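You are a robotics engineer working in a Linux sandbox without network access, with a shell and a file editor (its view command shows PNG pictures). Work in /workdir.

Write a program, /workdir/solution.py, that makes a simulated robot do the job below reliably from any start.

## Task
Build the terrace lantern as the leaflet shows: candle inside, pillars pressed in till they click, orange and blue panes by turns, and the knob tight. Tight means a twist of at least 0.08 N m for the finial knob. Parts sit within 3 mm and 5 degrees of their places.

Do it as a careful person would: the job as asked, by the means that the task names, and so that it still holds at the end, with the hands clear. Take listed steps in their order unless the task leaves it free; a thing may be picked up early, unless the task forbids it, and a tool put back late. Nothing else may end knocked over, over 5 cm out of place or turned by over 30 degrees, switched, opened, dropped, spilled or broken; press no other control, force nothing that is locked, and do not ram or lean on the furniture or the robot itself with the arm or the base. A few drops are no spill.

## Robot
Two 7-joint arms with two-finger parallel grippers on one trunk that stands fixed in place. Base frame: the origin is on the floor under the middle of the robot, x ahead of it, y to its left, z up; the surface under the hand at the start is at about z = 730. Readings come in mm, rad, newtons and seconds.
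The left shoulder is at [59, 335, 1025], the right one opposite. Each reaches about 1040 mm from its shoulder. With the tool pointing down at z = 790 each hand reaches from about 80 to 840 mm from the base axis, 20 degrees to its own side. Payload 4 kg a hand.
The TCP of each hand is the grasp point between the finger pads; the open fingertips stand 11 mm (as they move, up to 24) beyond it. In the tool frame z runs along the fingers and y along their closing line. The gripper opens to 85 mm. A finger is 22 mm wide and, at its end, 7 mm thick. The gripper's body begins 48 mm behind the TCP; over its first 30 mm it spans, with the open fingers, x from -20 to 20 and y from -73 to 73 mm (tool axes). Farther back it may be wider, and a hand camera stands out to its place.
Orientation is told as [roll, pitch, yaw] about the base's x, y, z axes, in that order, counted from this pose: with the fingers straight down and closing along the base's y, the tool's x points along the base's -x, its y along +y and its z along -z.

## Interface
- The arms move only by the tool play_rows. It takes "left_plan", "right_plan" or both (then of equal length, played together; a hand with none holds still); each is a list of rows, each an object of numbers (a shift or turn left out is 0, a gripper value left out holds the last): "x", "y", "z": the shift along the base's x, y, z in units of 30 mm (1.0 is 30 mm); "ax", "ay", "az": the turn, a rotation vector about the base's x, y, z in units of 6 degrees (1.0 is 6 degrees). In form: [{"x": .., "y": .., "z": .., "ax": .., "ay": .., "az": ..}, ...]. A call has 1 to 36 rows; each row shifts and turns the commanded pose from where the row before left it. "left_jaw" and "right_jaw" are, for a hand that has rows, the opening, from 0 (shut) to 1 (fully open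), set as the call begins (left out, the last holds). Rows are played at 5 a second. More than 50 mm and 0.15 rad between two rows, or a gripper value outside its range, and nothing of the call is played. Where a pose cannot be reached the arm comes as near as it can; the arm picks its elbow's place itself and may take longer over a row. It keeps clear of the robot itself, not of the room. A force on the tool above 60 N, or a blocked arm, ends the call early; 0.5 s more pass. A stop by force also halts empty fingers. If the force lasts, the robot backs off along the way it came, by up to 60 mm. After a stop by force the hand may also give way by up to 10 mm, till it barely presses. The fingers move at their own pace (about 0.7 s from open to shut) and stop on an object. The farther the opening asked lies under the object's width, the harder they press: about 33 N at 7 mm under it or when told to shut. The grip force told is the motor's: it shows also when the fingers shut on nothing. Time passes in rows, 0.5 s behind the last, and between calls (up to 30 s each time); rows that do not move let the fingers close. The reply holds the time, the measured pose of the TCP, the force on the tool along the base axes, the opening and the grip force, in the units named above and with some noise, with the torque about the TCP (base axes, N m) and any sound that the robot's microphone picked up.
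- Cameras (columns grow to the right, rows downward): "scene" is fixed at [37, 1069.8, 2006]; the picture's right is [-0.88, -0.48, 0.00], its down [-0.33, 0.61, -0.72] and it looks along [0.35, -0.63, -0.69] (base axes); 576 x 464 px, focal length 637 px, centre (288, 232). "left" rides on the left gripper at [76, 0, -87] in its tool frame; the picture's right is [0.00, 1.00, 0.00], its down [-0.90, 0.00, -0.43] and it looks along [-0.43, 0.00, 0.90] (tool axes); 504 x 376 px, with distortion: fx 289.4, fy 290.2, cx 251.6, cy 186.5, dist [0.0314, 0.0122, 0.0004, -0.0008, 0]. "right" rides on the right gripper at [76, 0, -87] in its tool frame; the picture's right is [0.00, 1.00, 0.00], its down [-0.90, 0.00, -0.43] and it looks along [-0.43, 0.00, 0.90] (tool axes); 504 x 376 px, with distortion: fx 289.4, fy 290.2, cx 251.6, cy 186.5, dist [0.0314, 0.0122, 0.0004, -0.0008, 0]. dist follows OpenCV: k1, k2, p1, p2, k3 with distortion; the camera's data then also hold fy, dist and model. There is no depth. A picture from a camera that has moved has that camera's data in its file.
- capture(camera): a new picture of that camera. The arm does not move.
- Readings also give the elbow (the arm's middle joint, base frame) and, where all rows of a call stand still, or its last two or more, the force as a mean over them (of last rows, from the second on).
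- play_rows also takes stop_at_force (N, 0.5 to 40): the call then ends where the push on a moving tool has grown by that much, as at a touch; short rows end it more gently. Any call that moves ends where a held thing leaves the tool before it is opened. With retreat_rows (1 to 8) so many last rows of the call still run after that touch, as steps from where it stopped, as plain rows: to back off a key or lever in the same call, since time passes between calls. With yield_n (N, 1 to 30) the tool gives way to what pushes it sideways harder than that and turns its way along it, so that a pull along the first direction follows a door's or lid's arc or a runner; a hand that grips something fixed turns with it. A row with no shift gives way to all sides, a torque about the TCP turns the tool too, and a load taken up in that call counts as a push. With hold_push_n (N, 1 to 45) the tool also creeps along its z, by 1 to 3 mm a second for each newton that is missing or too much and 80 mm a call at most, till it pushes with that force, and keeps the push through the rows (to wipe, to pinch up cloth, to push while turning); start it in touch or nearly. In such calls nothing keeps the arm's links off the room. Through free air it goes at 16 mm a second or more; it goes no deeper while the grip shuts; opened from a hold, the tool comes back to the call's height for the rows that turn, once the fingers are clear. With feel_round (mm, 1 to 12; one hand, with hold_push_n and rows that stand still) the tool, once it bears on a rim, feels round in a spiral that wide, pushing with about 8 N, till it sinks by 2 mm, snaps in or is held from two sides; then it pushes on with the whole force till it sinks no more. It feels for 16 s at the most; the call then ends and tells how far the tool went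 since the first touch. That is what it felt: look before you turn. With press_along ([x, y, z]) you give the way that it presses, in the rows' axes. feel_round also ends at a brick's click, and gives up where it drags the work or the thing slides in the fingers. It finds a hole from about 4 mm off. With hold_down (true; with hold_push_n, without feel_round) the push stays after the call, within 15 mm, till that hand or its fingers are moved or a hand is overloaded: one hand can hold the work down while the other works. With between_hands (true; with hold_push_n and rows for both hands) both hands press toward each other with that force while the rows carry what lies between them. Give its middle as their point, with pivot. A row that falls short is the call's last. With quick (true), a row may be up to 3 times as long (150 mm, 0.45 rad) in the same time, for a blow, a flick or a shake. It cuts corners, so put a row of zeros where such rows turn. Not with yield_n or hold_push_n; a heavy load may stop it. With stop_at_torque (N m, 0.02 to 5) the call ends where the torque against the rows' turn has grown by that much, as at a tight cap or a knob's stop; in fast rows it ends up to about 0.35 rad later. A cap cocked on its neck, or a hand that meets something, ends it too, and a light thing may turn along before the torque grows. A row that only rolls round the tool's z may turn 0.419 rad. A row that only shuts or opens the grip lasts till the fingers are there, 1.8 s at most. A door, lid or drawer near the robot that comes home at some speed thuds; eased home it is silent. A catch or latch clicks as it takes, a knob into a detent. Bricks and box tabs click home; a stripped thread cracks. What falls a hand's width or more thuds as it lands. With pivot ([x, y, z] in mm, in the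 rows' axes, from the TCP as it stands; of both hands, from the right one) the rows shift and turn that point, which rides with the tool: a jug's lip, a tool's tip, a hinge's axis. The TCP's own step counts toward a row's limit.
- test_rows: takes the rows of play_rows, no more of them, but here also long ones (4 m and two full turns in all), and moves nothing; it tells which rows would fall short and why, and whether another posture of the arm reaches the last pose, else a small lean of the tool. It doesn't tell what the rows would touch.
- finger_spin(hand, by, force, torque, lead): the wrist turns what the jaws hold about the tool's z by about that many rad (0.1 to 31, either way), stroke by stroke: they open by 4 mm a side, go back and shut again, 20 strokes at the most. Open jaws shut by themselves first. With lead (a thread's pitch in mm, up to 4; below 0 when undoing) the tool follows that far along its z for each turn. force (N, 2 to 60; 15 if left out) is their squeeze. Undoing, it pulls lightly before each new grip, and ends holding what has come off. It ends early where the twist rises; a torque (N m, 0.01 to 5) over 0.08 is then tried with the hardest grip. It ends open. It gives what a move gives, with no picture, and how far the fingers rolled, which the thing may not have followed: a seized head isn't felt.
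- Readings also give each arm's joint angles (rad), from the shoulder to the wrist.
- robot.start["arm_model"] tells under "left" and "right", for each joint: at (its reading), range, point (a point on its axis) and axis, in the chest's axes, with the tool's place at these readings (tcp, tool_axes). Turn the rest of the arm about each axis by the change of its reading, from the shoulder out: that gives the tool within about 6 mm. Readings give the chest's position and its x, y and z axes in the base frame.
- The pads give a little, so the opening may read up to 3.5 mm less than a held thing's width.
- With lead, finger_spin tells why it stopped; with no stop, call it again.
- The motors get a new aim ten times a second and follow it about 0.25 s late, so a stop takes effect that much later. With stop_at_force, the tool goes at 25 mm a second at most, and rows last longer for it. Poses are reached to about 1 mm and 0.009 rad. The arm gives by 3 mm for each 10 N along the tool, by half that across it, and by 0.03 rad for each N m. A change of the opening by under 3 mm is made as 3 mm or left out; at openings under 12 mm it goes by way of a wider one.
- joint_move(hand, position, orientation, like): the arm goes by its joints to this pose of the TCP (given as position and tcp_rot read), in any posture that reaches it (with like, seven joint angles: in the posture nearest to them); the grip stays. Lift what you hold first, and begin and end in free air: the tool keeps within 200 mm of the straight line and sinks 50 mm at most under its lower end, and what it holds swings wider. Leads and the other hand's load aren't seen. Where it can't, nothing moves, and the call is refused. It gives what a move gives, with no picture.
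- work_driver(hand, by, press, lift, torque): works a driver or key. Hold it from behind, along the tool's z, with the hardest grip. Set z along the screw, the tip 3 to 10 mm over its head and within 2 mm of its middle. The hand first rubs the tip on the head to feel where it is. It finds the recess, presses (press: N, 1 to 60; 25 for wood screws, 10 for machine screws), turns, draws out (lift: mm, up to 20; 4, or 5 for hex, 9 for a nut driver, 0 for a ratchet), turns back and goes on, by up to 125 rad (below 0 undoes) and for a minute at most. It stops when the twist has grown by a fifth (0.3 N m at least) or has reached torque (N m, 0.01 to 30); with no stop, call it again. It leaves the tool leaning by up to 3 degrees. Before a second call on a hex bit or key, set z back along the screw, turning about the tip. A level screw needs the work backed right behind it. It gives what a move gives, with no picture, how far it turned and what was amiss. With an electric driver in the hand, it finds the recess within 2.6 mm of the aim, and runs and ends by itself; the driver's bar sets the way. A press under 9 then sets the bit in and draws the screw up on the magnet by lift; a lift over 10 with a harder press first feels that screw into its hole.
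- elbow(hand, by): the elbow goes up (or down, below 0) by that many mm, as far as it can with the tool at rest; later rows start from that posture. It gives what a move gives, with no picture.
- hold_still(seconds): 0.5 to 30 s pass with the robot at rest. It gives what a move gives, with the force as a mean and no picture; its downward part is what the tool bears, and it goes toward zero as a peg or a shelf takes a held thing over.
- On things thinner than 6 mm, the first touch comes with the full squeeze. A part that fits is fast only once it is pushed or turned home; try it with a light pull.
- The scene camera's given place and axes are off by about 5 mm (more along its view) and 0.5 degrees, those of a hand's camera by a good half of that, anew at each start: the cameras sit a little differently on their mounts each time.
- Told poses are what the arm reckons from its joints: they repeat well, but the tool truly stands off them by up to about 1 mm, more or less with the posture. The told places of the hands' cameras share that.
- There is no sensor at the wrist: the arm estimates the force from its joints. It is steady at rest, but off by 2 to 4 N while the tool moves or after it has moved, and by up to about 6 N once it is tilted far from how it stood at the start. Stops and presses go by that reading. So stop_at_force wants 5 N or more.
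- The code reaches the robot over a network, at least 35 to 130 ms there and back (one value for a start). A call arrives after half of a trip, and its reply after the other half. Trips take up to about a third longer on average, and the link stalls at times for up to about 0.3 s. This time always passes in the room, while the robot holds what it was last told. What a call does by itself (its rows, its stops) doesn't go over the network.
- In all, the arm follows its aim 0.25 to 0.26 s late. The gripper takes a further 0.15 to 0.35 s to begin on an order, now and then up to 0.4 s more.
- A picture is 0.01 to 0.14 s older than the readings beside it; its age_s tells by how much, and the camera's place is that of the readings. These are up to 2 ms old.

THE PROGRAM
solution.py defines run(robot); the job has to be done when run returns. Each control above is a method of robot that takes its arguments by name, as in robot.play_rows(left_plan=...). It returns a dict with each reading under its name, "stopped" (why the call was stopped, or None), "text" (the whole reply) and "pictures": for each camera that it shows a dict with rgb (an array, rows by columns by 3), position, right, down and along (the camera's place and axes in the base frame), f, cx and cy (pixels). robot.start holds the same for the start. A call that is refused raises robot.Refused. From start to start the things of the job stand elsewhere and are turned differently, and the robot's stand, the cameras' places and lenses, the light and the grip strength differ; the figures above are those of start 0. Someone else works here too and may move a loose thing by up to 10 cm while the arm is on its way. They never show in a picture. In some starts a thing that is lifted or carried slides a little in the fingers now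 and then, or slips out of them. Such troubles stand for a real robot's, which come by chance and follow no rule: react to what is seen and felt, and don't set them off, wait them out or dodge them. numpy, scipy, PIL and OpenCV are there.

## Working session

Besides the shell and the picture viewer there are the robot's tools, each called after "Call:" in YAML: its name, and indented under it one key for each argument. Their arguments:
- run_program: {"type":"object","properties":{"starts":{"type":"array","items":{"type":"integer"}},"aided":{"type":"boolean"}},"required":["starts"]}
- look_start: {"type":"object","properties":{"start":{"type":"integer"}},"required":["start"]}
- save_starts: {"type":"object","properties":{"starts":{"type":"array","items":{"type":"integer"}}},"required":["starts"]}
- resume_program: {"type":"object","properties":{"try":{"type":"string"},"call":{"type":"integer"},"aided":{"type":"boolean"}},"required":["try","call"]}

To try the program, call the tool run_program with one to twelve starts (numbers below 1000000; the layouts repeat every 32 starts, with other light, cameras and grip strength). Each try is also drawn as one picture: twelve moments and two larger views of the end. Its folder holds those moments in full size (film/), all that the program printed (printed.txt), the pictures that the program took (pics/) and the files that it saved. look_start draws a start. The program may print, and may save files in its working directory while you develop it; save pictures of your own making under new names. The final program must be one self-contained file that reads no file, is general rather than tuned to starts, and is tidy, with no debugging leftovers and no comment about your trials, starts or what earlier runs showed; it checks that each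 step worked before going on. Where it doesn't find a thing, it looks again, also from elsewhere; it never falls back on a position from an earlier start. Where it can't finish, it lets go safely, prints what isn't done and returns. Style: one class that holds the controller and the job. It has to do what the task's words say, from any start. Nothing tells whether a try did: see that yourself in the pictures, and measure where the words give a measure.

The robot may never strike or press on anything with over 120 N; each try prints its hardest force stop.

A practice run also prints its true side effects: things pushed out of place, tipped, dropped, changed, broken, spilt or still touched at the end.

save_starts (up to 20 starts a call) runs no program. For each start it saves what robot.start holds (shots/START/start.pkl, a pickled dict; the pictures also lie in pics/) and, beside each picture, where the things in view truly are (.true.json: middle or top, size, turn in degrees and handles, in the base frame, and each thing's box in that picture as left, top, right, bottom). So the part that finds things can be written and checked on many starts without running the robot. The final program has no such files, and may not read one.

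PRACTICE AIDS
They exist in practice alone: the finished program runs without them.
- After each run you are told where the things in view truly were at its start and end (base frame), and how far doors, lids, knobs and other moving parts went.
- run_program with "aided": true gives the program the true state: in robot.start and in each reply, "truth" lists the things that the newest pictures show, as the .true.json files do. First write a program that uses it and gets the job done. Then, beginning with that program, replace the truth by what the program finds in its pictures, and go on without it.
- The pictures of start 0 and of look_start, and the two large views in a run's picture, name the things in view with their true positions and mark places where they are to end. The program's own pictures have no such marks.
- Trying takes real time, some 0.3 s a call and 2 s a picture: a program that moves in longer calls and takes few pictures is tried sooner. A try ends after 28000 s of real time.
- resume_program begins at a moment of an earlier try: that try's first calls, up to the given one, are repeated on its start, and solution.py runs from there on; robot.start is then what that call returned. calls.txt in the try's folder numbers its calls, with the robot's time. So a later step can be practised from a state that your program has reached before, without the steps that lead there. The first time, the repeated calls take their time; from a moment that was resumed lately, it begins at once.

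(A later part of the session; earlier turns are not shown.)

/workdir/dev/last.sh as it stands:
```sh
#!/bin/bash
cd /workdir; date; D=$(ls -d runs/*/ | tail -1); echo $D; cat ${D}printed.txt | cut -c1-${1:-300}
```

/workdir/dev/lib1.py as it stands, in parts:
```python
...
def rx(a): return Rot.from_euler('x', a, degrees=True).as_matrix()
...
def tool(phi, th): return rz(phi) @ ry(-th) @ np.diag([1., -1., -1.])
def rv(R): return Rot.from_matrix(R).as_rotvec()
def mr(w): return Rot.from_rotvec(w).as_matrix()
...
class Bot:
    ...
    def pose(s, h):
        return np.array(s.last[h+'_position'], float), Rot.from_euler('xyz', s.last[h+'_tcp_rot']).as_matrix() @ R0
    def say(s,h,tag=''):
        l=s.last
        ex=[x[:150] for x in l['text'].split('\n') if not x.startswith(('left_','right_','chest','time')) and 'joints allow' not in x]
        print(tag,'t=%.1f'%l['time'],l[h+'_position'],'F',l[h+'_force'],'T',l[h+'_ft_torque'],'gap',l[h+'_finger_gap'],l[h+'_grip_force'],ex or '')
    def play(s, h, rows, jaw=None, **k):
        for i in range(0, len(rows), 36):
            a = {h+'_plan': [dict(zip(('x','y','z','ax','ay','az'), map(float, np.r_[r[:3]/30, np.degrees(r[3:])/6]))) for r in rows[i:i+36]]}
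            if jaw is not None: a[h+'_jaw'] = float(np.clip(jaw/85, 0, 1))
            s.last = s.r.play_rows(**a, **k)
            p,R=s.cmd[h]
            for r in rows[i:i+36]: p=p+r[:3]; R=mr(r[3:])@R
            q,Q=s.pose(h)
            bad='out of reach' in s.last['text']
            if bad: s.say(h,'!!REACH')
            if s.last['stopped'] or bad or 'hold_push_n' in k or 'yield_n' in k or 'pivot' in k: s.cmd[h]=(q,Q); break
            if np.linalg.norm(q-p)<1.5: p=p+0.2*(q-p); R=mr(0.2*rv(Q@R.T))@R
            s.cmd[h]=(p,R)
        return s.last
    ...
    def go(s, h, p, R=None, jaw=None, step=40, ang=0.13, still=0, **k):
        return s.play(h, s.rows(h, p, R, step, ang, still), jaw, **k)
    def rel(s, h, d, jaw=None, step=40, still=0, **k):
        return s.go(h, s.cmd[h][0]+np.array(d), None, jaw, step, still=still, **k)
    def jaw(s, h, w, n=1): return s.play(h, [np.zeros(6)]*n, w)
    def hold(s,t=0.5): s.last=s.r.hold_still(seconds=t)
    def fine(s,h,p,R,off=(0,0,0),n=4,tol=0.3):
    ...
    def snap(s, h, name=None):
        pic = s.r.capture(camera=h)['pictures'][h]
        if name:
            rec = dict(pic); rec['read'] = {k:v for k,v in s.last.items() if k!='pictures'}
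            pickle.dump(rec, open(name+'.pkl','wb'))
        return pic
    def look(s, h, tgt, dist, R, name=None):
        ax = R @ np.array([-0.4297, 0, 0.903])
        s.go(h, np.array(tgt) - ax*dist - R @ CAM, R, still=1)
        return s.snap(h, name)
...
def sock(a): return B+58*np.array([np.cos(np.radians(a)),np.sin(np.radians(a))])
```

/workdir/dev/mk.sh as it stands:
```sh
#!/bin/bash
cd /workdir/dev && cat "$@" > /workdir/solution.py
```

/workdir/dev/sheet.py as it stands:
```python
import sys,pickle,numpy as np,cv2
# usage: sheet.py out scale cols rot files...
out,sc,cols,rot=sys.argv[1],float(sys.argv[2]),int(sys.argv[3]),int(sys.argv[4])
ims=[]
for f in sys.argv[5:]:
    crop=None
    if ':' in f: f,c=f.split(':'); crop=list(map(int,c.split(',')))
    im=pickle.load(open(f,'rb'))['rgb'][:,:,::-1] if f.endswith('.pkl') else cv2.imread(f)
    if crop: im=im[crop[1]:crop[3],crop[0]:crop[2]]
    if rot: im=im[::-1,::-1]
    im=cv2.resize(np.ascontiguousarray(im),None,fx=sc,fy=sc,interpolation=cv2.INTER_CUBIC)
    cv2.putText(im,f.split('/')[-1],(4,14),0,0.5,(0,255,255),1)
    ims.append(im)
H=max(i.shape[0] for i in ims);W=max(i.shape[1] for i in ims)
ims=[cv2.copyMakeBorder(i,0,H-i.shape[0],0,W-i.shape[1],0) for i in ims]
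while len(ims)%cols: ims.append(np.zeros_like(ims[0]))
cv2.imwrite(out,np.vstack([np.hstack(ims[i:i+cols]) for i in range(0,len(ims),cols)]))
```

View /workdir/v/a.png

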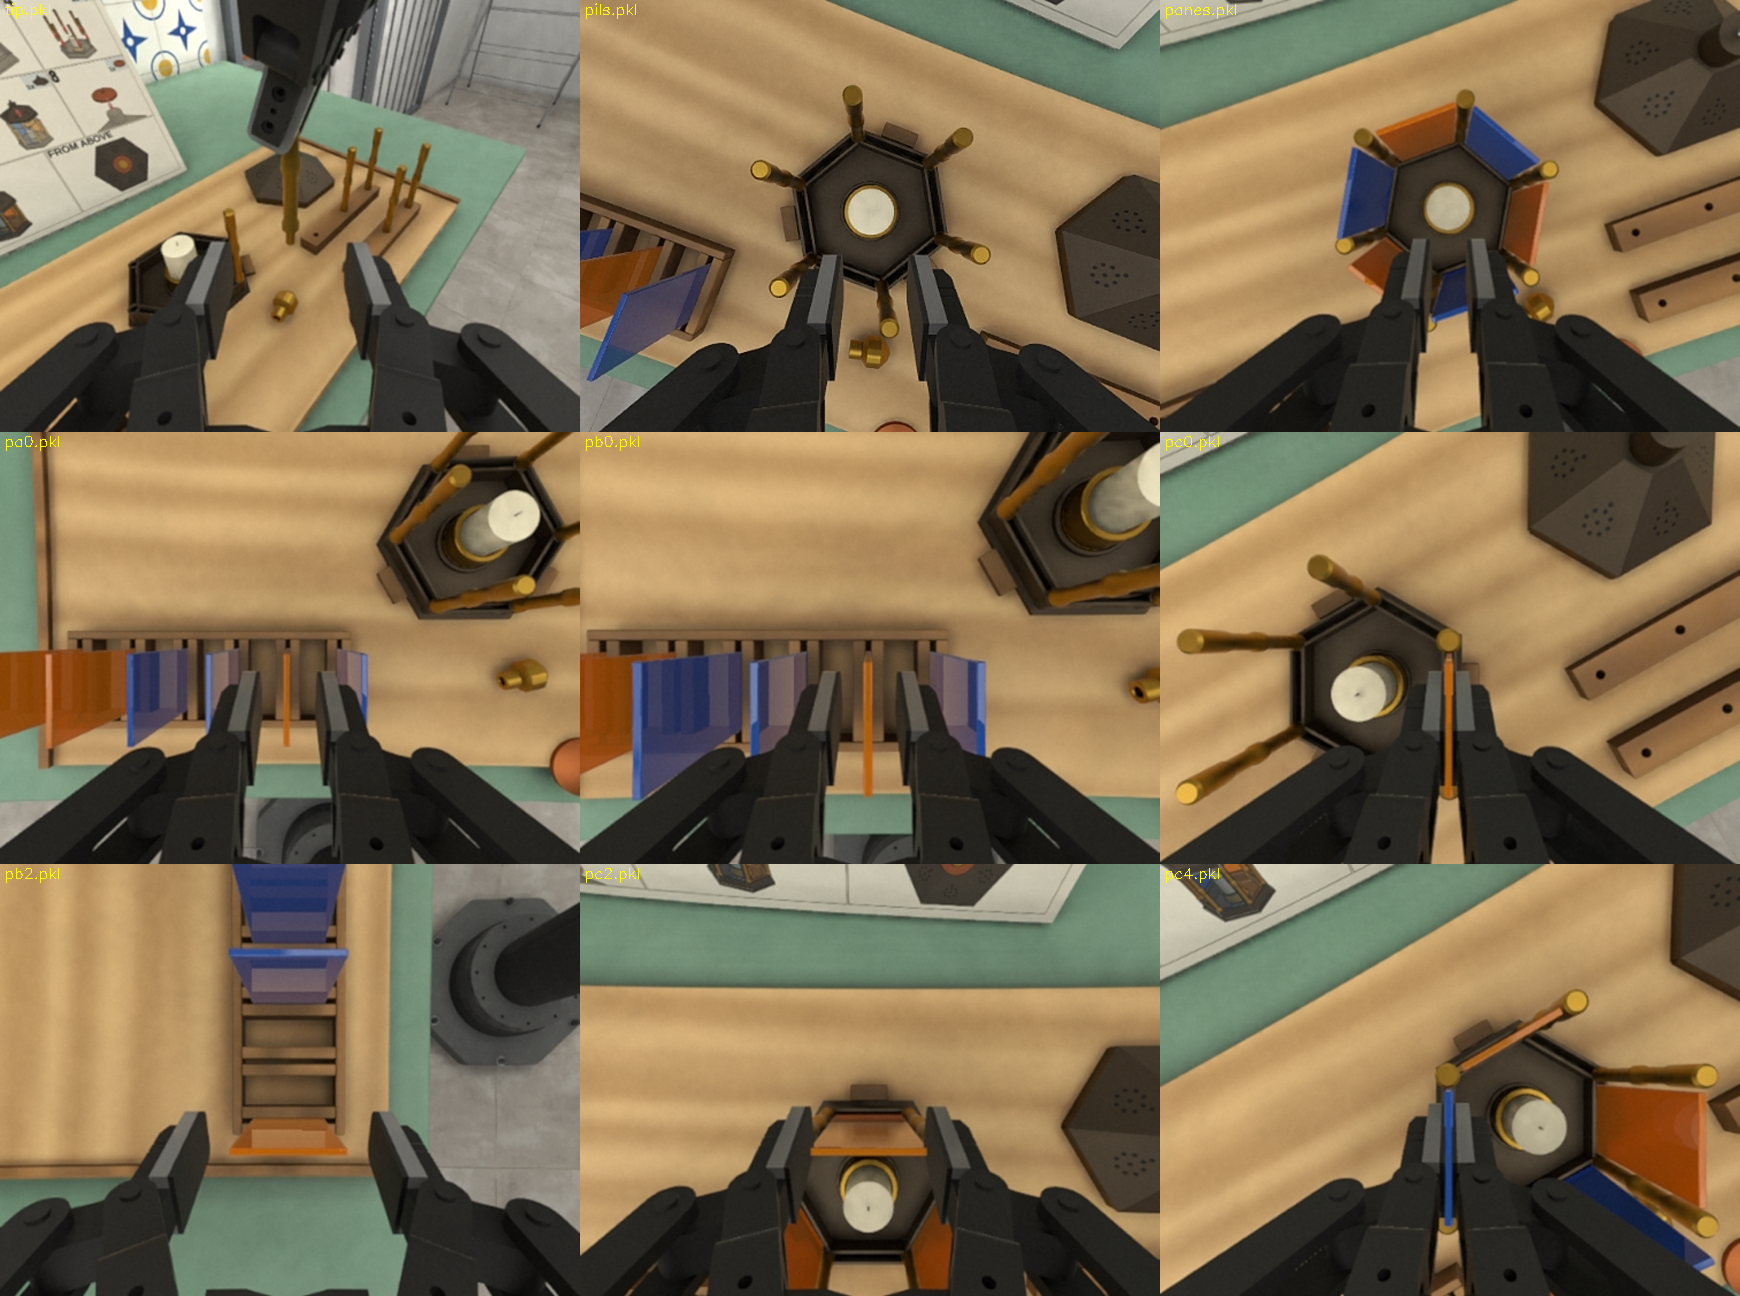

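```bash
cd /workdir/dev && cat > e5.py <<'EOF'
def run(robot):
    b = Bot(robot)
    h='right'
    R=tool(20,20)
    DN=[0,0,-1]
    for k,(src,a,off) in enumerate([((564,-145),30,(0,0)),((624,-205),330,(0,0)),((564,-205),90,(-2.5,0)),((624,-265),270,(0,-3)),((564,-265),150,(0,0))]):
        p=b.cmd[h][0]; b.go(h,[p[0],p[1],900]); b.go(h,[*src,900],R,jaw=30); b.go(h,[*src,843],R)
        b.jaw(h,0); b.rel(h,[0,0,20],step=10); b.rel(h,[0,0,110])
        S=sock(a)+off
        b.go(h,[*S,975],R); print(k,off,b.fine(h,[*S,864],R,(0,0,-95),n=1))
        b.rel(h,[0,0,-25],step=4,stop_at_force=5); b.say(h,'down')
        if b.pose(h)[0][2]>853:
            b.play(h,[Z]*2,hold_push_n=20,feel_round=5,press_along=DN); b.say(h,'feel')
        for F in (20,30,42):
            if 'snap' in b.last['text']: break
            b.play(h,[Z]*3,hold_push_n=F,press_along=DN); b.say(h,'press%d'%F)
        b.jaw(h,25); b.say(h,'open')
    b.rel(h,[0,0,60]); b.look(h,[*B,800],230,tool(20,25),'pils')
    b.go(h,[500,-330,950],R)
    h='left'
    th=25
    for k,(y,a,phi,off) in enumerate([(128,240,-30,(0,0)),(242,120,30,(1.2,0)),(280,0,None,(0,0)),(90,180,-90,(0,1.5)),(166,60,-30,(-1.2,0)),(204,300,30,(1,-1.5))]):
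        n=np.array([np.cos(np.radians(a)),np.sin(np.radians(a))])
        C=B+50.2*n+off[1]*n+off[0]*np.array([-n[1],n[0]])
        if phi is None: Rp=tool(-90,th); Rq=tool(0,th); z=849-9+24; w=62; wc=30
        else: Rp=tool(0,th+5); Rq=tool(phi,th+5); z=849; w=22; wc=0
        p=b.cmd[h][0]; b.go(h,[p[0],p[1],900]); b.go(h,[589,y,900],Rp,jaw=w); b.go(h,[589,y,z],Rp)
        b.jaw(h,wc); b.rel(h,[0,0,25],step=10); b.rel(h,[0,0,100])
        b.go(h,[*C,z+125],Rq); print(k,a,off,b.fine(h,[*C,z+25],Rq,(0,0,745-z),n=1)); b.say(h,'over')
        b.rel(h,[0,0,-25],step=4,stop_at_force=5); dz=b.pose(h)[0][2]-z; b.say(h,'down %.1f'%dz)
        if dz>18:
            b.play(h,[Z]*2,hold_push_n=8,feel_round=3,press_along=DN); b.say(h,'feel %.1f'%(b.pose(h)[0][2]-z))
        b.jaw(h,w-8 if phi is not None else w); b.say(h,'open'); b.rel(h,[0,0,50])
    b.look(h,[*B,800],230,tool(-20,25),'panes')
    b.go(h,[500,300,980],tool(-15,22))
    h='right'
    R=tool(20,20)
    b.go(h,[734,-225,900],R,jaw=50); b.go(h,[734,-225,814],R,still=1); b.snap(h,'r0'); b.jaw(h,15); b.say(h,'grip'); b.snap(h,'r1')
    b.rel(h,[0,0,170]); b.hold(); b.say(h,'lifted'); b.snap(h,'r2')
    b.go(h,[600,-80,1020],R); b.go(h,[600,-80,1020],rx(65)@R,ang=0.08,still=1)
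    C=np.array([600,-80,1020])+rx(65)@[0,0,-69]
    b.look('left',C,230,tool(-75,80),'under0'); b.look('left',C,200,tool(-55,90),'under1'); b.go('left',[500,300,980],tool(-15,22))
    b.go(h,[600,-80,1020],R,ang=0.08); b.go(h,[*B,980],R); print(b.fine(h,[*B,932],R,(0,0,-69),n=2)); b.snap(h,'r3'); b.snap('scene','sc2')
    b.rel(h,[0,0,-25],step=3,stop_at_force=6); b.say(h,'down'); b.snap(h,'r4')
    b.jaw(h,45); b.rel(h,[0,0,50],still=1); b.snap(h,'r5')
    b.go(h,[560,-100,980],R)
EOF
./mk.sh lib1.py e5.py
```

```text
(no output)
```

Call:
resume_program:
  try: "007_start1"
  call: 102

```text
start 1: the program ran to its end; ended at 424 s after 177 calls; force stops 0; side effects: none; picture: runs/009_start1/film.png
truly, at the start (base frame, mm): candle cup middle [699.0, 190.0, 756.0], turned -90.0 degrees; candle middle [699.0, 265.0, 770.0], turned -90.0 degrees; orange glass pane middle [589.0, 280.0, 797.0], turned 0.0 degrees; blue glass pane middle [589.0, 204.0, 797.0], turned 0.0 degrees; orange glass pane middle [589.0, 242.0, 797.0], turned 0.0 degrees; blue glass pane middle [589.0, 166.0, 797.0], turned 0.0 degrees; orange glass pane middle [589.0, 128.0, 797.0], turned 0.0 degrees; blue glass pane middle [589.0, 90.0, 797.0], turned 0.0 degrees; lantern roof middle [734.0, -225.0, 786.0], turned -90.0 degrees; copper cowl middle [521.0, -99.0, 749.0], turned 0.0 degrees; lantern pillar middle [564.0, -145.0, 799.0], turned -90.0 degrees; lantern pillar middle [564.0, -205.0, 799.0], turned -90.0 degrees; lantern pillar middle [564.0, -265.0, 799.0], turned -90.0 degrees; lantern pillar middle [624.0, -145.0, 799.0], turned -90.0 degrees; lantern pillar middle [624.0, -205.0, 799.0], turned -90.0 degrees; lantern pillar middle [624.0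, -265.0, 799.0], turned -90.0 degrees
truly, at the end (base frame, mm): candle cup middle [694.0, -10.0, 760.0], turned -89.0 degrees; candle middle [694.0, -9.0, 778.0], turned -89.0 degrees; orange glass pane middle [745.0, -8.0, 801.0], turned 90.0 degrees; blue glass pane middle [724.0, -58.0, 797.0], turned 22.0 degrees; orange glass pane middle [671.0, 28.0, 801.0], turned 30.0 degrees; blue glass pane middle [737.0, 60.0, 767.0], turned -33.0 degrees; orange glass pane middle [669.0, -53.0, 801.0], turned -30.0 degrees; blue glass pane middle [649.0, -11.0, 813.0], turned -91.0 degrees; lantern roof middle [741.0, -224.0, 786.0], turned -79.0 degrees; copper cowl middle [521.0, -99.0, 749.0], turned 0.0 degrees; lantern pillar middle [744.0, 20.0, 804.0], turned -87.0 degrees; lantern pillar middle [694.0, 49.0, 804.0], turned -85.0 degrees; lantern pillar middle [698.0, 19.0, 764.0], turned 35.0 degrees; lantern pillar middle [644.0, -38.0, 804.0], turned -89.0 degrees; lantern pillar middle [745.0, -38.0, 804.0], turned -88.0 degrees; lantern pillar middle [770.0, -104.0, 750.0], turned 118.0 degrees
3 ]), 0)
over t=282.3 [743.2, -10.1, 889.3] F [-1.2, 0.6, 0.1] T [0.18, -0.14, -0.15] gap 45.6 24.6 
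down 24.0 t=283.4 [744.3, -10.1, 888.0] F [-1.7, 0.2, 1.8] T [0.1, -0.18, 0.01] gap 45.6 25.0 ["stopped in row 3 (left hand): the force on the tool changed by as much as was asked; the commanded pose now lies on the row's line, as far along as th"]
feel 15.6 t=301.4 [745.6, -10.2, 879.6] F [-6.0, -3.3, 8.8] T [0.2, 0.21, -0.01] gap 45.6 24.8 ['the left tool went since the first touch: [2.0, 0.8, 0.2]']
open t=303.1 [745.7, -9.8, 879.5] F [-1.1, -0.2, -0.1] T [-0.03, -0.09, -0.23] gap 62.4 0.0 
3 180 (0, 1.5) (array([-1.81, -1.97,  2.3 ]), 0)
over t=318.5 [643.0, -8.4, 871.7] F [-1.9, 0.7, -0.1] T [-0.24, -0.18, 0.03] gap 2.8 19.7 
down 10.7 t=320.2 [642.5, -8.6, 859.7] F [-1.7, 1.1, 1.6] T [-0.2, -0.28, 0.02] gap 2.8 19.8 ["stopped in row 6 (left hand): the force on the tool changed by as much as was asked; the commanded pose now lies on the row's line, as far along as th"]
open t=321.4 [642.5, -8.7, 859.7] F [-1.7, 1.0, 1.5] T [-0.2, -0.3, 0.03] gap 14.0 0.0 
4 60 (-1.2, 0) (array([-0.76,  0.71, -3.8 ]), 0)
over t=336.5 [720.2, 32.4, 877.8] F [-5.0, 0.0, 8.3] T [-0.16, -0.31, 0.22] gap 2.8 19.8 
down 29.0 t=337.6 [719.4, 32.5, 878.0] F [-3.0, 0.6, 2.2] T [-0.12, -0.26, -0.01] gap 2.8 20.3 ["stopped in row 3 (left hand): the force on the tool changed by as much as was asked; the commanded pose now lies on the row's line, as far along as th"]
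feel 25.5 t=354.8 [718.9, 20.0, 874.5] F [-3.0, -1.2, 8.9] T [0.04, 0.23, -0.12] gap 3.2 19.4 ['the left tool went since the first touch: [-0.3, -12.8, -3.4]']
open t=356.4 [719.4, 19.9, 874.1] F [-2.2, -0.3, 1.6] T [0.18, 0.0, -0.12] gap 14.0 0.0 
5 300 (1, -1.5) (array([0.21, 4.81, 2.28]), 0)
over t=373.1 [718.2, -54.8, 871.7] F [2.0, -8.5, 1.3] T [-0.37, -0.23, -0.57] gap 3.2 20.9 
down 10.7 t=374.9 [718.2, -57.8, 859.7] F [-0.4, -2.5, 0.1] T [0.14, -0.15, -0.3] gap 2.8 20.1 ["stopped in row 6 (left hand): the force on the tool changed by as much as was asked; the commanded pose now lies on the row's line, as far along as th"]
open t=376.1 [718.9, -55.4, 859.3] F [-2.2, -0.3, 0.7] T [0.16, -0.06, -0.26] gap 14.0 0.1 
grip t=389.2 [732.0, -228.3, 813.0] F [-3.7, -3.2, 22.4] T [0.54, 0.12, -0.14] gap 28.8 24.1 
lifted t=391.9 [727.4, -228.4, 941.0] F [1.0, -1.5, 2.2] T [-0.03, 0.39, 0.18] gap 15.2 0.1 
(array([0.4, 0. , 0.3]), 1)
down t=419.6 [694.4, -10.1, 906.8] F [1.0, -0.3, 2.3] T [-0.14, 0.38, 0.13] gap 15.2 0.0
```

```bash
/workdir/dev/last.sh | sed 's/the force on the tool changed by as much.*/force/; s/; the commanded pose.*//' | head -64
```

```text
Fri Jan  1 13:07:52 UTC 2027
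runs/009_start1/
0 (0, 0) (array([ 0.21, -0.63, -0.7 ]), 0)
down t=134.7 [744.0, 19.2, 848.6] F [0.6, -3.2, 1.7] T [0.42, 0.23, 0.15] gap 9.6 24.6 ["stopped in row 7 (right hand): force
press20 t=135.9 [744.7, 19.6, 847.4] F [-5.3, -3.8, 13.3] T [0.12, 0.19, 0.04] gap 9.6 24.7 ['heard: snap']
open t=137.7 [745.3, 19.4, 846.6] F [2.6, 0.5, 1.2] T [-0.14, 0.5, 0.01] gap 24.8 0.0 
1 (0, 0) (array([ 0.82, -0.24,  3.9 ]), 0)
down t=153.7 [744.1, -39.1, 834.7] F [-0.2, -0.9, 1.7] T [0.11, 0.3, 0.04] gap 9.6 24.6 
press20 t=154.8 [744.8, -39.0, 833.3] F [-5.5, -2.5, 16.0] T [0.09, 0.21, 0.0] gap 9.6 24.8 ['heard: snap']
open t=156.9 [743.7, -39.0, 833.1] F [0.5, -1.5, 3.2] T [0.17, 0.38, 0.03] gap 24.8 0.0 
2 (-2.5, 0) (array([0.49, 1.03, 3.59]), 0)
down t=172.6 [691.5, 48.1, 847.2] F [-1.0, -1.5, 2.3] T [0.06, 0.1, 0.0] gap 9.6 24.2 ["stopped in row 6 (right hand): force
press20 t=173.8 [694.3, 49.1, 846.5] F [0.6, -2.0, 12.7] T [-0.03, 0.48, 0.01] gap 9.6 24.9 
press30 t=175.0 [698.7, 50.7, 845.2] F [4.0, -2.1, 24.1] T [0.18, 0.5, 0.1] gap 9.6 25.0 
press42 t=176.2 [693.3, 48.1, 820.3] F [-4.5, -5.9, 17.2] T [0.0, 0.45, 0.16] gap 9.6 24.7 ['heard: snap']
open t=177.8 [693.1, 48.0, 820.2] F [1.3, -2.5, -1.0] T [0.26, 0.31, 0.18] gap 24.4 0.0 
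3 (0, -3) (array([0.49, 0.03, 5.1 ]), 0)
down t=192.0 [693.8, -71.1, 843.9] F [0.5, -1.0, 2.1] T [0.13, 0.26, 0.16] gap 9.6 24.6 ["stopped in row 7 (right hand): force
press20 t=193.2 [696.6, -70.1, 843.8] F [-0.4, -1.0, 13.7] T [-0.02, 0.32, 0.05] gap 9.6 24.5 
press30 t=194.4 [701.3, -68.5, 841.7] F [3.3, 0.1, 24.6] T [-0.14, 0.32, 0.09] gap 9.6 24.8 
press42 t=195.6 [698.9, -68.9, 820.7] F [-0.9, -0.9, 22.3] T [-0.19, 0.25, 0.04] gap 9.6 24.9 
open t=197.3 [698.9, -68.8, 820.5] F [1.1, -0.1, 2.8] T [-0.09, 0.33, 0.03] gap 24.4 0.0 
4 (0, 0) (array([2.81, 0.71, 5.98]), 0)
down t=211.5 [643.7, 19.1, 839.8] F [0.9, -0.7, 2.2] T [0.02, 0.35, 0.05] gap 9.6 24.5 ["stopped in row 7 (right hand): force
press20 t=212.7 [645.4, 19.7, 839.3] F [-0.6, -3.2, 17.0] T [-0.04, 0.45, 0.02] gap 9.6 24.7 
press30 t=213.9 [649.7, 21.2, 837.9] F [1.7, -2.9, 22.8] T [0.14, 0.15, 0.1] gap 9.6 24.9 
press42 t=215.1 [648.6, 21.8, 818.3] F [-0.4, -1.2, 21.2] T [0.02, -0.03, 0.03] gap 9.6 25.1 
open t=216.8 [648.6, 22.2, 818.3] F [-0.9, 1.1, -0.2] T [-0.13, 0.04, -0.06] gap 24.4 0.1 
0 240 (0, 0) (array([ 0.64, -0.04,  0.5 ]), 0)
over t=235.1 [668.1, -53.3, 873.5] F [-0.5, -0.8, 0.3] T [0.06, 0.31, -0.12] gap 2.8 20.2 
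down 4.5 t=237.3 [669.3, -53.4, 853.5] F [-1.3, -0.6, 1.8] T [-0.08, 0.02, 0.05] gap 2.8 20.1 ["stopped in row 7 (left hand): force
open t=239.0 [669.3, -53.5, 853.5] F [-1.4, -0.5, 1.2] T [-0.08, 0.02, 0.0] gap 14.0 0.0 
1 120 (1.2, 0) (array([-1.67,  4.2 , -3.42]), 0)
over t=253.1 [667.9, 30.1, 877.4] F [0.8, -4.9, 6.8] T [-0.19, -0.43, -0.41] gap 3.6 20.3 
down 20.8 t=254.3 [666.9, 29.2, 869.8] F [-2.0, -3.0, 0.5] T [0.21, 0.03, -0.22] gap 2.8 20.4 ["stopped in row 3 (left hand): force
feel 0.9 t=263.1 [669.3, 23.0, 849.9] F [-2.3, -1.0, 1.1] T [-0.07, -0.12, -0.19] gap 2.8 20.2 ['the left tool went since the first touch: [2.1, -6.6, -18.4]', 'stopped in row 2 (left hand): it sank and bears again, or is held from two sides
open t=264.3 [669.3, 23.0, 849.9] F [-2.6, -0.6, 0.7] T [-0.02, -0.11, -0.17] gap 14.0 0.0 
2 0 (0, 0) (array([ 0.74, -0.21, -0.3 ]), 0)
over t=282.3 [743.2, -10.1, 889.3] F [-1.2, 0.6, 0.1] T [0.18, -0.14, -0.15] gap 45.6 24.6 
down 24.0 t=283.4 [744.3, -10.1, 888.0] F [-1.7, 0.2, 1.8] T [0.1, -0.18, 0.01] gap 45.6 25.0 ["stopped in row 3 (left hand): force
feel 15.6 t=301.4 [745.6, -10.2, 879.6] F [-6.0, -3.3, 8.8] T [0.2, 0.21, -0.01] gap 45.6 24.8 ['the left tool went since the first touch: [2.0, 0.8, 0.2]']
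open t=303.1 [745.7, -9.8, 879.5] F [-1.1, -0.2, -0.1] T [-0.03, -0.09, -0.23] gap 62.4 0.0 
3 180 (0, 1.5) (array([-1.81, -1.97,  2.3 ]), 0)
over t=318.5 [643.0, -8.4, 871.7] F [-1.9, 0.7, -0.1] T [-0.24, -0.18, 0.03] gap 2.8 19.7 
down 10.7 t=320.2 [642.5, -8.6, 859.7] F [-1.7, 1.1, 1.6] T [-0.2, -0.28, 0.02] gap 2.8 19.8 ["stopped in row 6 (left hand): force
open t=321.4 [642.5, -8.7, 859.7] F [-1.7, 1.0, 1.5] T [-0.2, -0.3, 0.03] gap 14.0 0.0 
4 60 (-1.2, 0) (array([-0.76,  0.71, -3.8 ]), 0)
over t=336.5 [720.2, 32.4, 877.8] F [-5.0, 0.0, 8.3] T [-0.16, -0.31, 0.22] gap 2.8 19.8 
down 29.0 t=337.6 [719.4, 32.5, 878.0] F [-3.0, 0.6, 2.2] T [-0.12, -0.26, -0.01] gap 2.8 20.3 ["stopped in row 3 (left hand): force
feel 25.5 t=354.8 [718.9, 20.0, 874.5] F [-3.0, -1.2, 8.9] T [0.04, 0.23, -0.12] gap 3.2 19.4 ['the left tool went since the first touch: [-0.3, -12.8, -3.4]']
open t=356.4 [719.4, 19.9, 874.1] F [-2.2, -0.3, 1.6] T [0.18, 0.0, -0.12] gap 14.0 0.0 
5 300 (1, -1.5) (array([0.21, 4.81, 2.28]), 0)
over t=373.1 [718.2, -54.8, 871.7] F [2.0, -8.5, 1.3] T [-0.37, -0.23, -0.57] gap 3.2 20.9 
down 10.7 t=374.9 [718.2, -57.8, 859.7] F [-0.4, -2.5, 0.1] T [0.14, -0.15, -0.3] gap 2.8 20.1 ["stopped in row 6 (left hand): force
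open t=376.1 [718.9, -55.4, 859.3] F [-2.2, -0.3, 0.7] T [0.16, -0.06, -0.26] gap 14.0 0.1 
grip t=389.2 [732.0, -228.3, 813.0] F [-3.7, -3.2, 22.4] T [0.54, 0.12, -0.14] gap 28.8 24.1 
lifted t=391.9 [727.4, -228.4, 941.0] F [1.0, -1.5, 2.2] T [-0.03, 0.39, 0.18] gap 15.2 0.1 
(array([0.4, 0. , 0.3]), 1)
down t=419.6 [694.4, -10.1, 906.8] F [1.0, -0.3, 2.3] T [-0.14, 0.38, 0.13] gap 15.2 0.0 
```

```bash
cd /workdir/dev
python3 - <<'EOF'
s=open('lib1.py').read()
s=s.replace("def play(s, h, rows, jaw=None, **k):","def play(s, h, rows, jaw=None, contact=False, **k):")
s=s.replace("""            if np.linalg.norm(q-p)<1.5: p=p+0.2*(q-p); R=mr(0.2*rv(Q@R.T))@R
""","""            if not contact:
                g=0.2 if np.linalg.norm(q-p)<1.8 else 1.0
                if g==1: print('   resync',h,(q-p).round(1))
                p=p+g*(q-p); R=mr(g*rv(Q@R.T))@R
""")
s=s.replace("ex=[x[:150] for x","ex=[x[:12] if 'force on the tool changed' in x else x[:150] for x")
open('lib1.py','w').write(s)
s=open('e5.py').read()
s=s.replace("""        for F in (20,30,42):
            if 'snap' in b.last['text']: break
            b.play(h,[Z]*3,hold_push_n=F,press_along=DN); b.say(h,'press%d'%F)
""","""        for F in (16,22):
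            if 'snap' in b.last['text']: break
            b.rel(h,[0,0,-24],step=2,stop_at_force=F); b.say(h,'press%d'%F)
""")
s=s.replace("""            b.play(h,[Z]*2,hold_push_n=8,feel_round=3,press_along=DN); b.say(h,'feel %.1f'%(b.pose(h)[0][2]-z))
""","""            p0=b.pose(h)[0]; t=np.array([-n[1],n[0],0]); n3=np.r_[n,0]
            for sweep in [(t,2.0),(n3,2.0),(t+n3*.6,2.5),(t-n3*.6,2.5)]:
                e=sweep[0]*sweep[1]
                pts=np.array([b.cmd[h][0]]+[p0+[0,0,-3.5]+e*u for u in (0,.33,.66,1,1,.66,.33,0,-.33,-.66,-1,-1,-.5,0)])
                b.play(h,[np.r_[d,0,0,0] for d in np.diff(pts,axis=0)],contact=True); b.say(h,'  sweep %.1f'%(b.pose(h)[0][2]-z))
                if b.pose(h)[0][2]<p0[2]-2: break
            b.rel(h,[0,0,-25],step=4,stop_at_force=5); b.say(h,'down2 %.1f'%(b.pose(h)[0][2]-z))
""")
open('e5.py','w').write(s)
EOF
./mk.sh lib1.py e5.py
```

```text
(no output)
```

Call:
resume_program:
  try: "007_start1"
  call: 102

```text
start 1: the program ran to its end; ended at 399 s after 172 calls; force stops 0; side effects: none; picture: runs/010_start1/film.png
truly, at the start (base frame, mm): candle cup middle [699.0, 190.0, 756.0], turned -90.0 degrees; candle middle [699.0, 265.0, 770.0], turned -90.0 degrees; orange glass pane middle [589.0, 280.0, 797.0], turned 0.0 degrees; blue glass pane middle [589.0, 204.0, 797.0], turned 0.0 degrees; orange glass pane middle [589.0, 242.0, 797.0], turned 0.0 degrees; blue glass pane middle [589.0, 166.0, 797.0], turned 0.0 degrees; orange glass pane middle [589.0, 128.0, 797.0], turned 0.0 degrees; blue glass pane middle [589.0, 90.0, 797.0], turned 0.0 degrees; lantern roof middle [734.0, -225.0, 786.0], turned -90.0 degrees; copper cowl middle [521.0, -99.0, 749.0], turned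 0.0 degrees; lantern pillar middle [564.0, -145.0, 799.0], turned -90.0 degrees; lantern pillar middle [564.0, -205.0, 799.0], turned -90.0 degrees; lantern pillar middle [564.0, -265.0, 799.0], turned -90.0 degrees; lantern pillar middle [624.0, -145.0, 799.0], turned -90.0 degrees; lantern pillar middle [624.0, -205.0, 799.0], turned -90.0 degrees; lantern pillar middle [624.0, -265.0, 799.0], turned -90.0 degrees
truly, at the end (base frame, mm): orange glass pane middle [743.0, -10.0, 801.0], turned 90.0 degrees; blue glass pane middle [721.0, -54.0, 801.0], turned 30.0 degrees; orange glass pane middle [670.0, 34.0, 801.0], turned 30.0 degrees; orange glass pane middle [669.0, -53.0, 801.0], turned -30.0 degrees; blue glass pane middle [644.0, -9.0, 801.0], turned -90.0 degrees; lantern roof middle [694.0, -10.0, 888.0], turned -90.0 degrees; copper cowl middle [521.0, -99.0, 749.0], turned 0.0 degrees; lantern pillar middle [745.0, 19.0, 804.0], turned -90.0 degrees; lantern pillar middle [644.0, 19.0, 804.0], turned -90.0 degrees; lantern pillar middle [644.0, -39.0, 804.0], turned -89.0 degrees; lantern pillar middle [745.0, -39.0, 804.0], turned -85.0 degrees; lantern pillar middle [694.0, -68.0, 804.0], turned -87.0 degrees; finial knob middle [591.0, -49.0, 757.0], turned -166.0 degrees; lantern base middle [694.0, -10.0, 755.0], turned -90.0 degrees; lantern work board middle [679.0, -10.0, 747.0], turned -90.0 degrees
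, -0.2, 1.1] T [0.15, 0.24, -0.18] gap 2.8 19.3 
down 5.6 t=272.1 [667.9, 32.6, 854.6] F [-0.3, -0.8, 2.8] T [0.12, 0.32, -0.11] gap 2.8 20.1 ['stopped in r']
open t=273.2 [667.9, 32.7, 854.5] F [-0.1, -0.9, 1.9] T [0.13, 0.33, -0.13] gap 14.0 0.1 
2 0 (0, 0) (array([-0.24,  0.22,  0.6 ]), 0)
over t=289.3 [744.3, -10.2, 888.4] F [-1.8, -0.4, 0.4] T [0.0, -0.15, -0.08] gap 45.6 24.9 
down 15.3 t=291.0 [744.2, -10.2, 879.3] F [-2.5, 0.3, 1.8] T [0.1, -0.36, 0.09] gap 45.6 24.7 ['stopped in r']
open t=292.2 [744.2, -10.1, 879.2] F [-2.6, 0.1, 1.2] T [0.1, -0.38, 0.08] gap 62.4 0.0 
3 180 (0, 1.5) (array([-0.4 , -0.06, -0.2 ]), 0)
over t=307.9 [642.4, -10.2, 874.2] F [-0.8, -0.3, -1.4] T [0.01, -0.19, -0.02] gap 2.8 20.0 
down 3.9 t=310.1 [643.0, -10.3, 852.9] F [-0.3, 0.7, 1.2] T [-0.18, -0.05, 0.12] gap 2.8 19.8 ['stopped in r']
open t=311.3 [641.9, -10.1, 852.6] F [-1.2, 0.7, 0.5] T [-0.13, -0.12, 0.12] gap 14.0 0.1 
   resync left [-3.1 -3.8 -1.7]
   resync left [-2.2 -2.7 -1.4]
4 60 (-1.2, 0) (array([3.87, 4.33, 1.89]), 0)
over t=325.4 [717.2, 29.3, 872.1] F [-8.2, -4.6, 0.3] T [0.01, 0.2, -0.16] gap 3.2 19.8 
down 15.5 t=326.9 [716.5, 28.5, 864.5] F [-1.3, -1.2, 0.9] T [0.07, 0.2, -0.13] gap 3.2 19.7 ['stopped in r']
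   resync left [0.6 0.8 1.5]
open t=328.1 [717.1, 29.3, 866.0] F [-0.3, 1.8, 0.8] T [-0.11, 0.17, -0.41] gap 14.0 0.0 
5 300 (1, -1.5) (array([-0.02,  0.22,  1.1 ]), 0)
over t=341.1 [718.9, -51.7, 872.9] F [-3.8, -1.3, 1.3] T [0.3, -0.4, -0.16] gap 2.8 19.6 
down 19.9 t=342.5 [720.0, -52.6, 868.9] F [-2.6, -0.1, 2.7] T [0.06, -0.07, -0.03] gap 2.8 20.0 ['stopped in r']
  sweep 19.8 t=345.9 [719.5, -52.5, 868.8] F [-4.1, 0.0, 5.8] T [0.05, -0.16, -0.16] gap 2.8 20.4 
  sweep 19.9 t=349.3 [719.3, -51.8, 868.9] F [-3.9, 0.8, 5.8] T [0.09, 0.14, -0.28] gap 2.8 20.1 
  sweep 16.0 t=352.7 [719.3, -52.4, 865.0] F [-2.9, -1.7, 1.7] T [0.12, 0.1, -0.24] gap 2.8 20.1 
down2 3.8 t=354.6 [719.4, -52.8, 852.8] F [-3.1, -1.0, 2.1] T [0.2, -0.09, -0.12] gap 2.8 19.9 ['stopped in r']
open t=355.7 [720.1, -51.8, 853.0] F [-3.4, -1.2, 1.2] T [0.23, -0.28, -0.26] gap 14.0 0.1 
   resync right [0.5 0.5 2.5]
grip t=368.1 [734.5, -224.4, 816.3] F [-0.1, -0.4, 5.8] T [-0.18, 0.33, 0.06] gap 28.0 24.5 
   resync right [-0.6 -1.  -3.4]
lifted t=370.9 [733.8, -224.9, 984.1] F [0.4, -0.4, -0.6] T [-0.06, 0.21, 0.03] gap 28.0 25.0 
(array([-0.16, -0.19,  0.3 ]), 1)
down t=394.9 [694.2, -9.6, 918.1] F [2.8, 0.0, 3.1] T [-0.09, 0.49, 0.02] gap 28.0 24.5 ['stopped in r']
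```

```bash
/workdir/dev/last.sh 230 | head -48
```

```text
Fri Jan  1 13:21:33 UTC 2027
runs/010_start1/
0 (0, 0) (array([-0.19, -0.33, -0.2 ]), 0)
down t=134.6 [743.9, 19.4, 848.3] F [-0.3, -2.2, 2.0] T [0.22, 0.13, 0.17] gap 9.6 24.6 ['stopped in r']
press16 t=137.2 [744.4, 19.5, 847.0] F [0.8, -2.9, 2.5] T [0.26, 0.38, 0.22] gap 9.6 24.6 ['heard: snap', 'stopped in r']
open t=138.4 [744.2, 19.5, 846.6] F [1.0, -3.4, 1.9] T [0.39, 0.32, 0.23] gap 24.8 0.0 
1 (0, 0) (array([-0.05,  0.43, -0.3 ]), 0)
down t=152.8 [744.3, -39.3, 864.2] F [1.4, -2.1, -0.3] T [0.21, 0.11, 0.06] gap 9.6 24.3 ['stopped in r']
feel t=170.0 [742.3, -38.7, 863.5] F [9.9, -3.1, 7.6] T [-0.06, 0.04, -0.02] gap 9.6 24.7 ['the right tool went since the first touch: [-1.9, 0.9, -0.6]']
press16 t=172.3 [742.7, -38.8, 863.4] F [0.9, -0.5, -0.5] T [-0.05, 0.17, -0.04] gap 9.6 24.2 ['stopped in r']
press22 t=175.0 [743.6, -38.7, 863.2] F [0.7, -1.6, 1.7] T [0.16, 0.43, 0.11] gap 9.6 24.3 ['stopped in r']
open t=176.9 [743.5, -37.4, 863.0] F [-0.1, -0.5, -0.3] T [0.1, 0.12, -0.02] gap 24.8 0.0 
2 (-2.5, 0) (array([-0.44, -0.23, -1.  ]), 0)
down t=191.1 [692.1, 48.3, 847.1] F [0.7, -1.6, 0.1] T [0.25, 0.14, 0.08] gap 9.6 25.2 ['stopped in r']
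press16 t=193.4 [693.3, 48.2, 845.9] F [1.3, -0.1, 0.5] T [0.11, 0.12, -0.07] gap 9.6 24.7 ['heard: snap', 'stopped in r']
open t=194.6 [691.8, 48.1, 845.7] F [1.0, 2.1, -0.9] T [-0.15, 0.17, -0.13] gap 24.8 0.1 
3 (0, -3) (array([ 0.38,  0.27, -0.  ]), 0)
down t=208.1 [693.3, -71.1, 859.9] F [0.3, -2.6, 2.3] T [0.28, 0.32, 0.07] gap 9.6 25.1 ['stopped in r']
feel t=214.7 [693.2, -67.7, 846.7] F [0.0, -2.4, 3.4] T [0.16, 0.29, 0.0] gap 9.6 24.8 ['the right tool went since the first touch: [-0.6, 3.3, -13.3]', 'heard: snap', 'stopped in row 2 (right hand): it sank and bears again, or is
open t=215.9 [693.8, -67.7, 846.3] F [-0.9, -1.8, 0.4] T [0.25, 0.0, 0.02] gap 24.8 0.1 
4 (0, 0) (array([0.3 , 0.44, 0.1 ]), 0)
down t=229.9 [643.5, 19.0, 847.1] F [1.6, -0.8, 3.4] T [0.04, 0.36, 0.05] gap 9.6 25.3 ['stopped in r']
press16 t=231.9 [643.9, 19.2, 845.8] F [-1.2, -1.2, 2.7] T [0.04, 0.01, -0.07] gap 9.6 25.2 ['heard: snap', 'stopped in r']
open t=233.1 [643.3, 18.5, 846.0] F [0.9, -1.7, 1.5] T [0.18, 0.25, -0.02] gap 24.8 0.0 
   resync left [0.3 2.1 0.4]
0 240 (0, 0) (array([-0.08, -0.15,  0.1 ]), 0)
over t=250.3 [668.6, -54.0, 873.9] F [-2.1, 0.0, -0.1] T [0.13, -0.19, -0.09] gap 2.8 20.1 
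down 3.9 t=252.6 [668.7, -53.8, 852.9] F [-2.1, 0.8, 0.9] T [0.01, -0.07, 0.09] gap 2.8 20.4 ['stopped in r']
open t=254.1 [668.7, -53.8, 852.9] F [-2.1, 0.6, 0.4] T [-0.04, -0.1, 0.09] gap 14.0 0.1 
   resync left [-0.1 -0.9 -1.8]
1 120 (1.2, 0) (array([-0.21, -0.3 ,  0.3 ]), 0)
over t=269.9 [668.0, 32.9, 873.7] F [0.7, -0.2, 1.1] T [0.15, 0.24, -0.18] gap 2.8 19.3 
down 5.6 t=272.1 [667.9, 32.6, 854.6] F [-0.3, -0.8, 2.8] T [0.12, 0.32, -0.11] gap 2.8 20.1 ['stopped in r']
open t=273.2 [667.9, 32.7, 854.5] F [-0.1, -0.9, 1.9] T [0.13, 0.33, -0.13] gap 14.0 0.1 
2 0 (0, 0) (array([-0.24,  0.22,  0.6 ]), 0)
over t=289.3 [744.3, -10.2, 888.4] F [-1.8, -0.4, 0.4] T [0.0, -0.15, -0.08] gap 45.6 24.9 
down 15.3 t=291.0 [744.2, -10.2, 879.3] F [-2.5, 0.3, 1.8] T [0.1, -0.36, 0.09] gap 45.6 24.7 ['stopped in r']
open t=292.2 [744.2, -10.1, 879.2] F [-2.6, 0.1, 1.2] T [0.1, -0.38, 0.08] gap 62.4 0.0 
3 180 (0, 1.5) (array([-0.4 , -0.06, -0.2 ]), 0)
over t=307.9 [642.4, -10.2, 874.2] F [-0.8, -0.3, -1.4] T [0.01, -0.19, -0.02] gap 2.8 20.0 
down 3.9 t=310.1 [643.0, -10.3, 852.9] F [-0.3, 0.7, 1.2] T [-0.18, -0.05, 0.12] gap 2.8 19.8 ['stopped in r']
open t=311.3 [641.9, -10.1, 852.6] F [-1.2, 0.7, 0.5] T [-0.13, -0.12, 0.12] gap 14.0 0.1 
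   resync left [-3.1 -3.8 -1.7]
   resync left [-2.2 -2.7 -1.4]
4 60 (-1.2, 0) (array([3.87, 4.33, 1.89]), 0)
over t=325.4 [717.2, 29.3, 872.1] F [-8.2, -4.6, 0.3] T [0.01, 0.2, -0.16] gap 3.2 19.8 
down 15.5 t=326.9 [716.5, 28.5, 864.5] F [-1.3, -1.2, 0.9] T [0.07, 0.2, -0.13] gap 3.2 19.7 ['stopped in r']
   resync left [0.6 0.8 1.5]
```

```bash
cd /workdir; R=runs/010_start1; python3 dev/sheet.py v/a.png 1.15 3 0 $R/under0.pkl $R/under1.pkl $R/panes.pkl $R/r0.pkl $R/r2.pkl $R/r3.pkl $R/r5.pkl $R/sc2.pkl:40,0,544,376 $R/pils.pkl; tail -4 $R/calls.txt
```

```text
271 396.2 s play_rows
272 397.4 s play_rows
273 397.4 s capture
274 399.1 s play_rows
```

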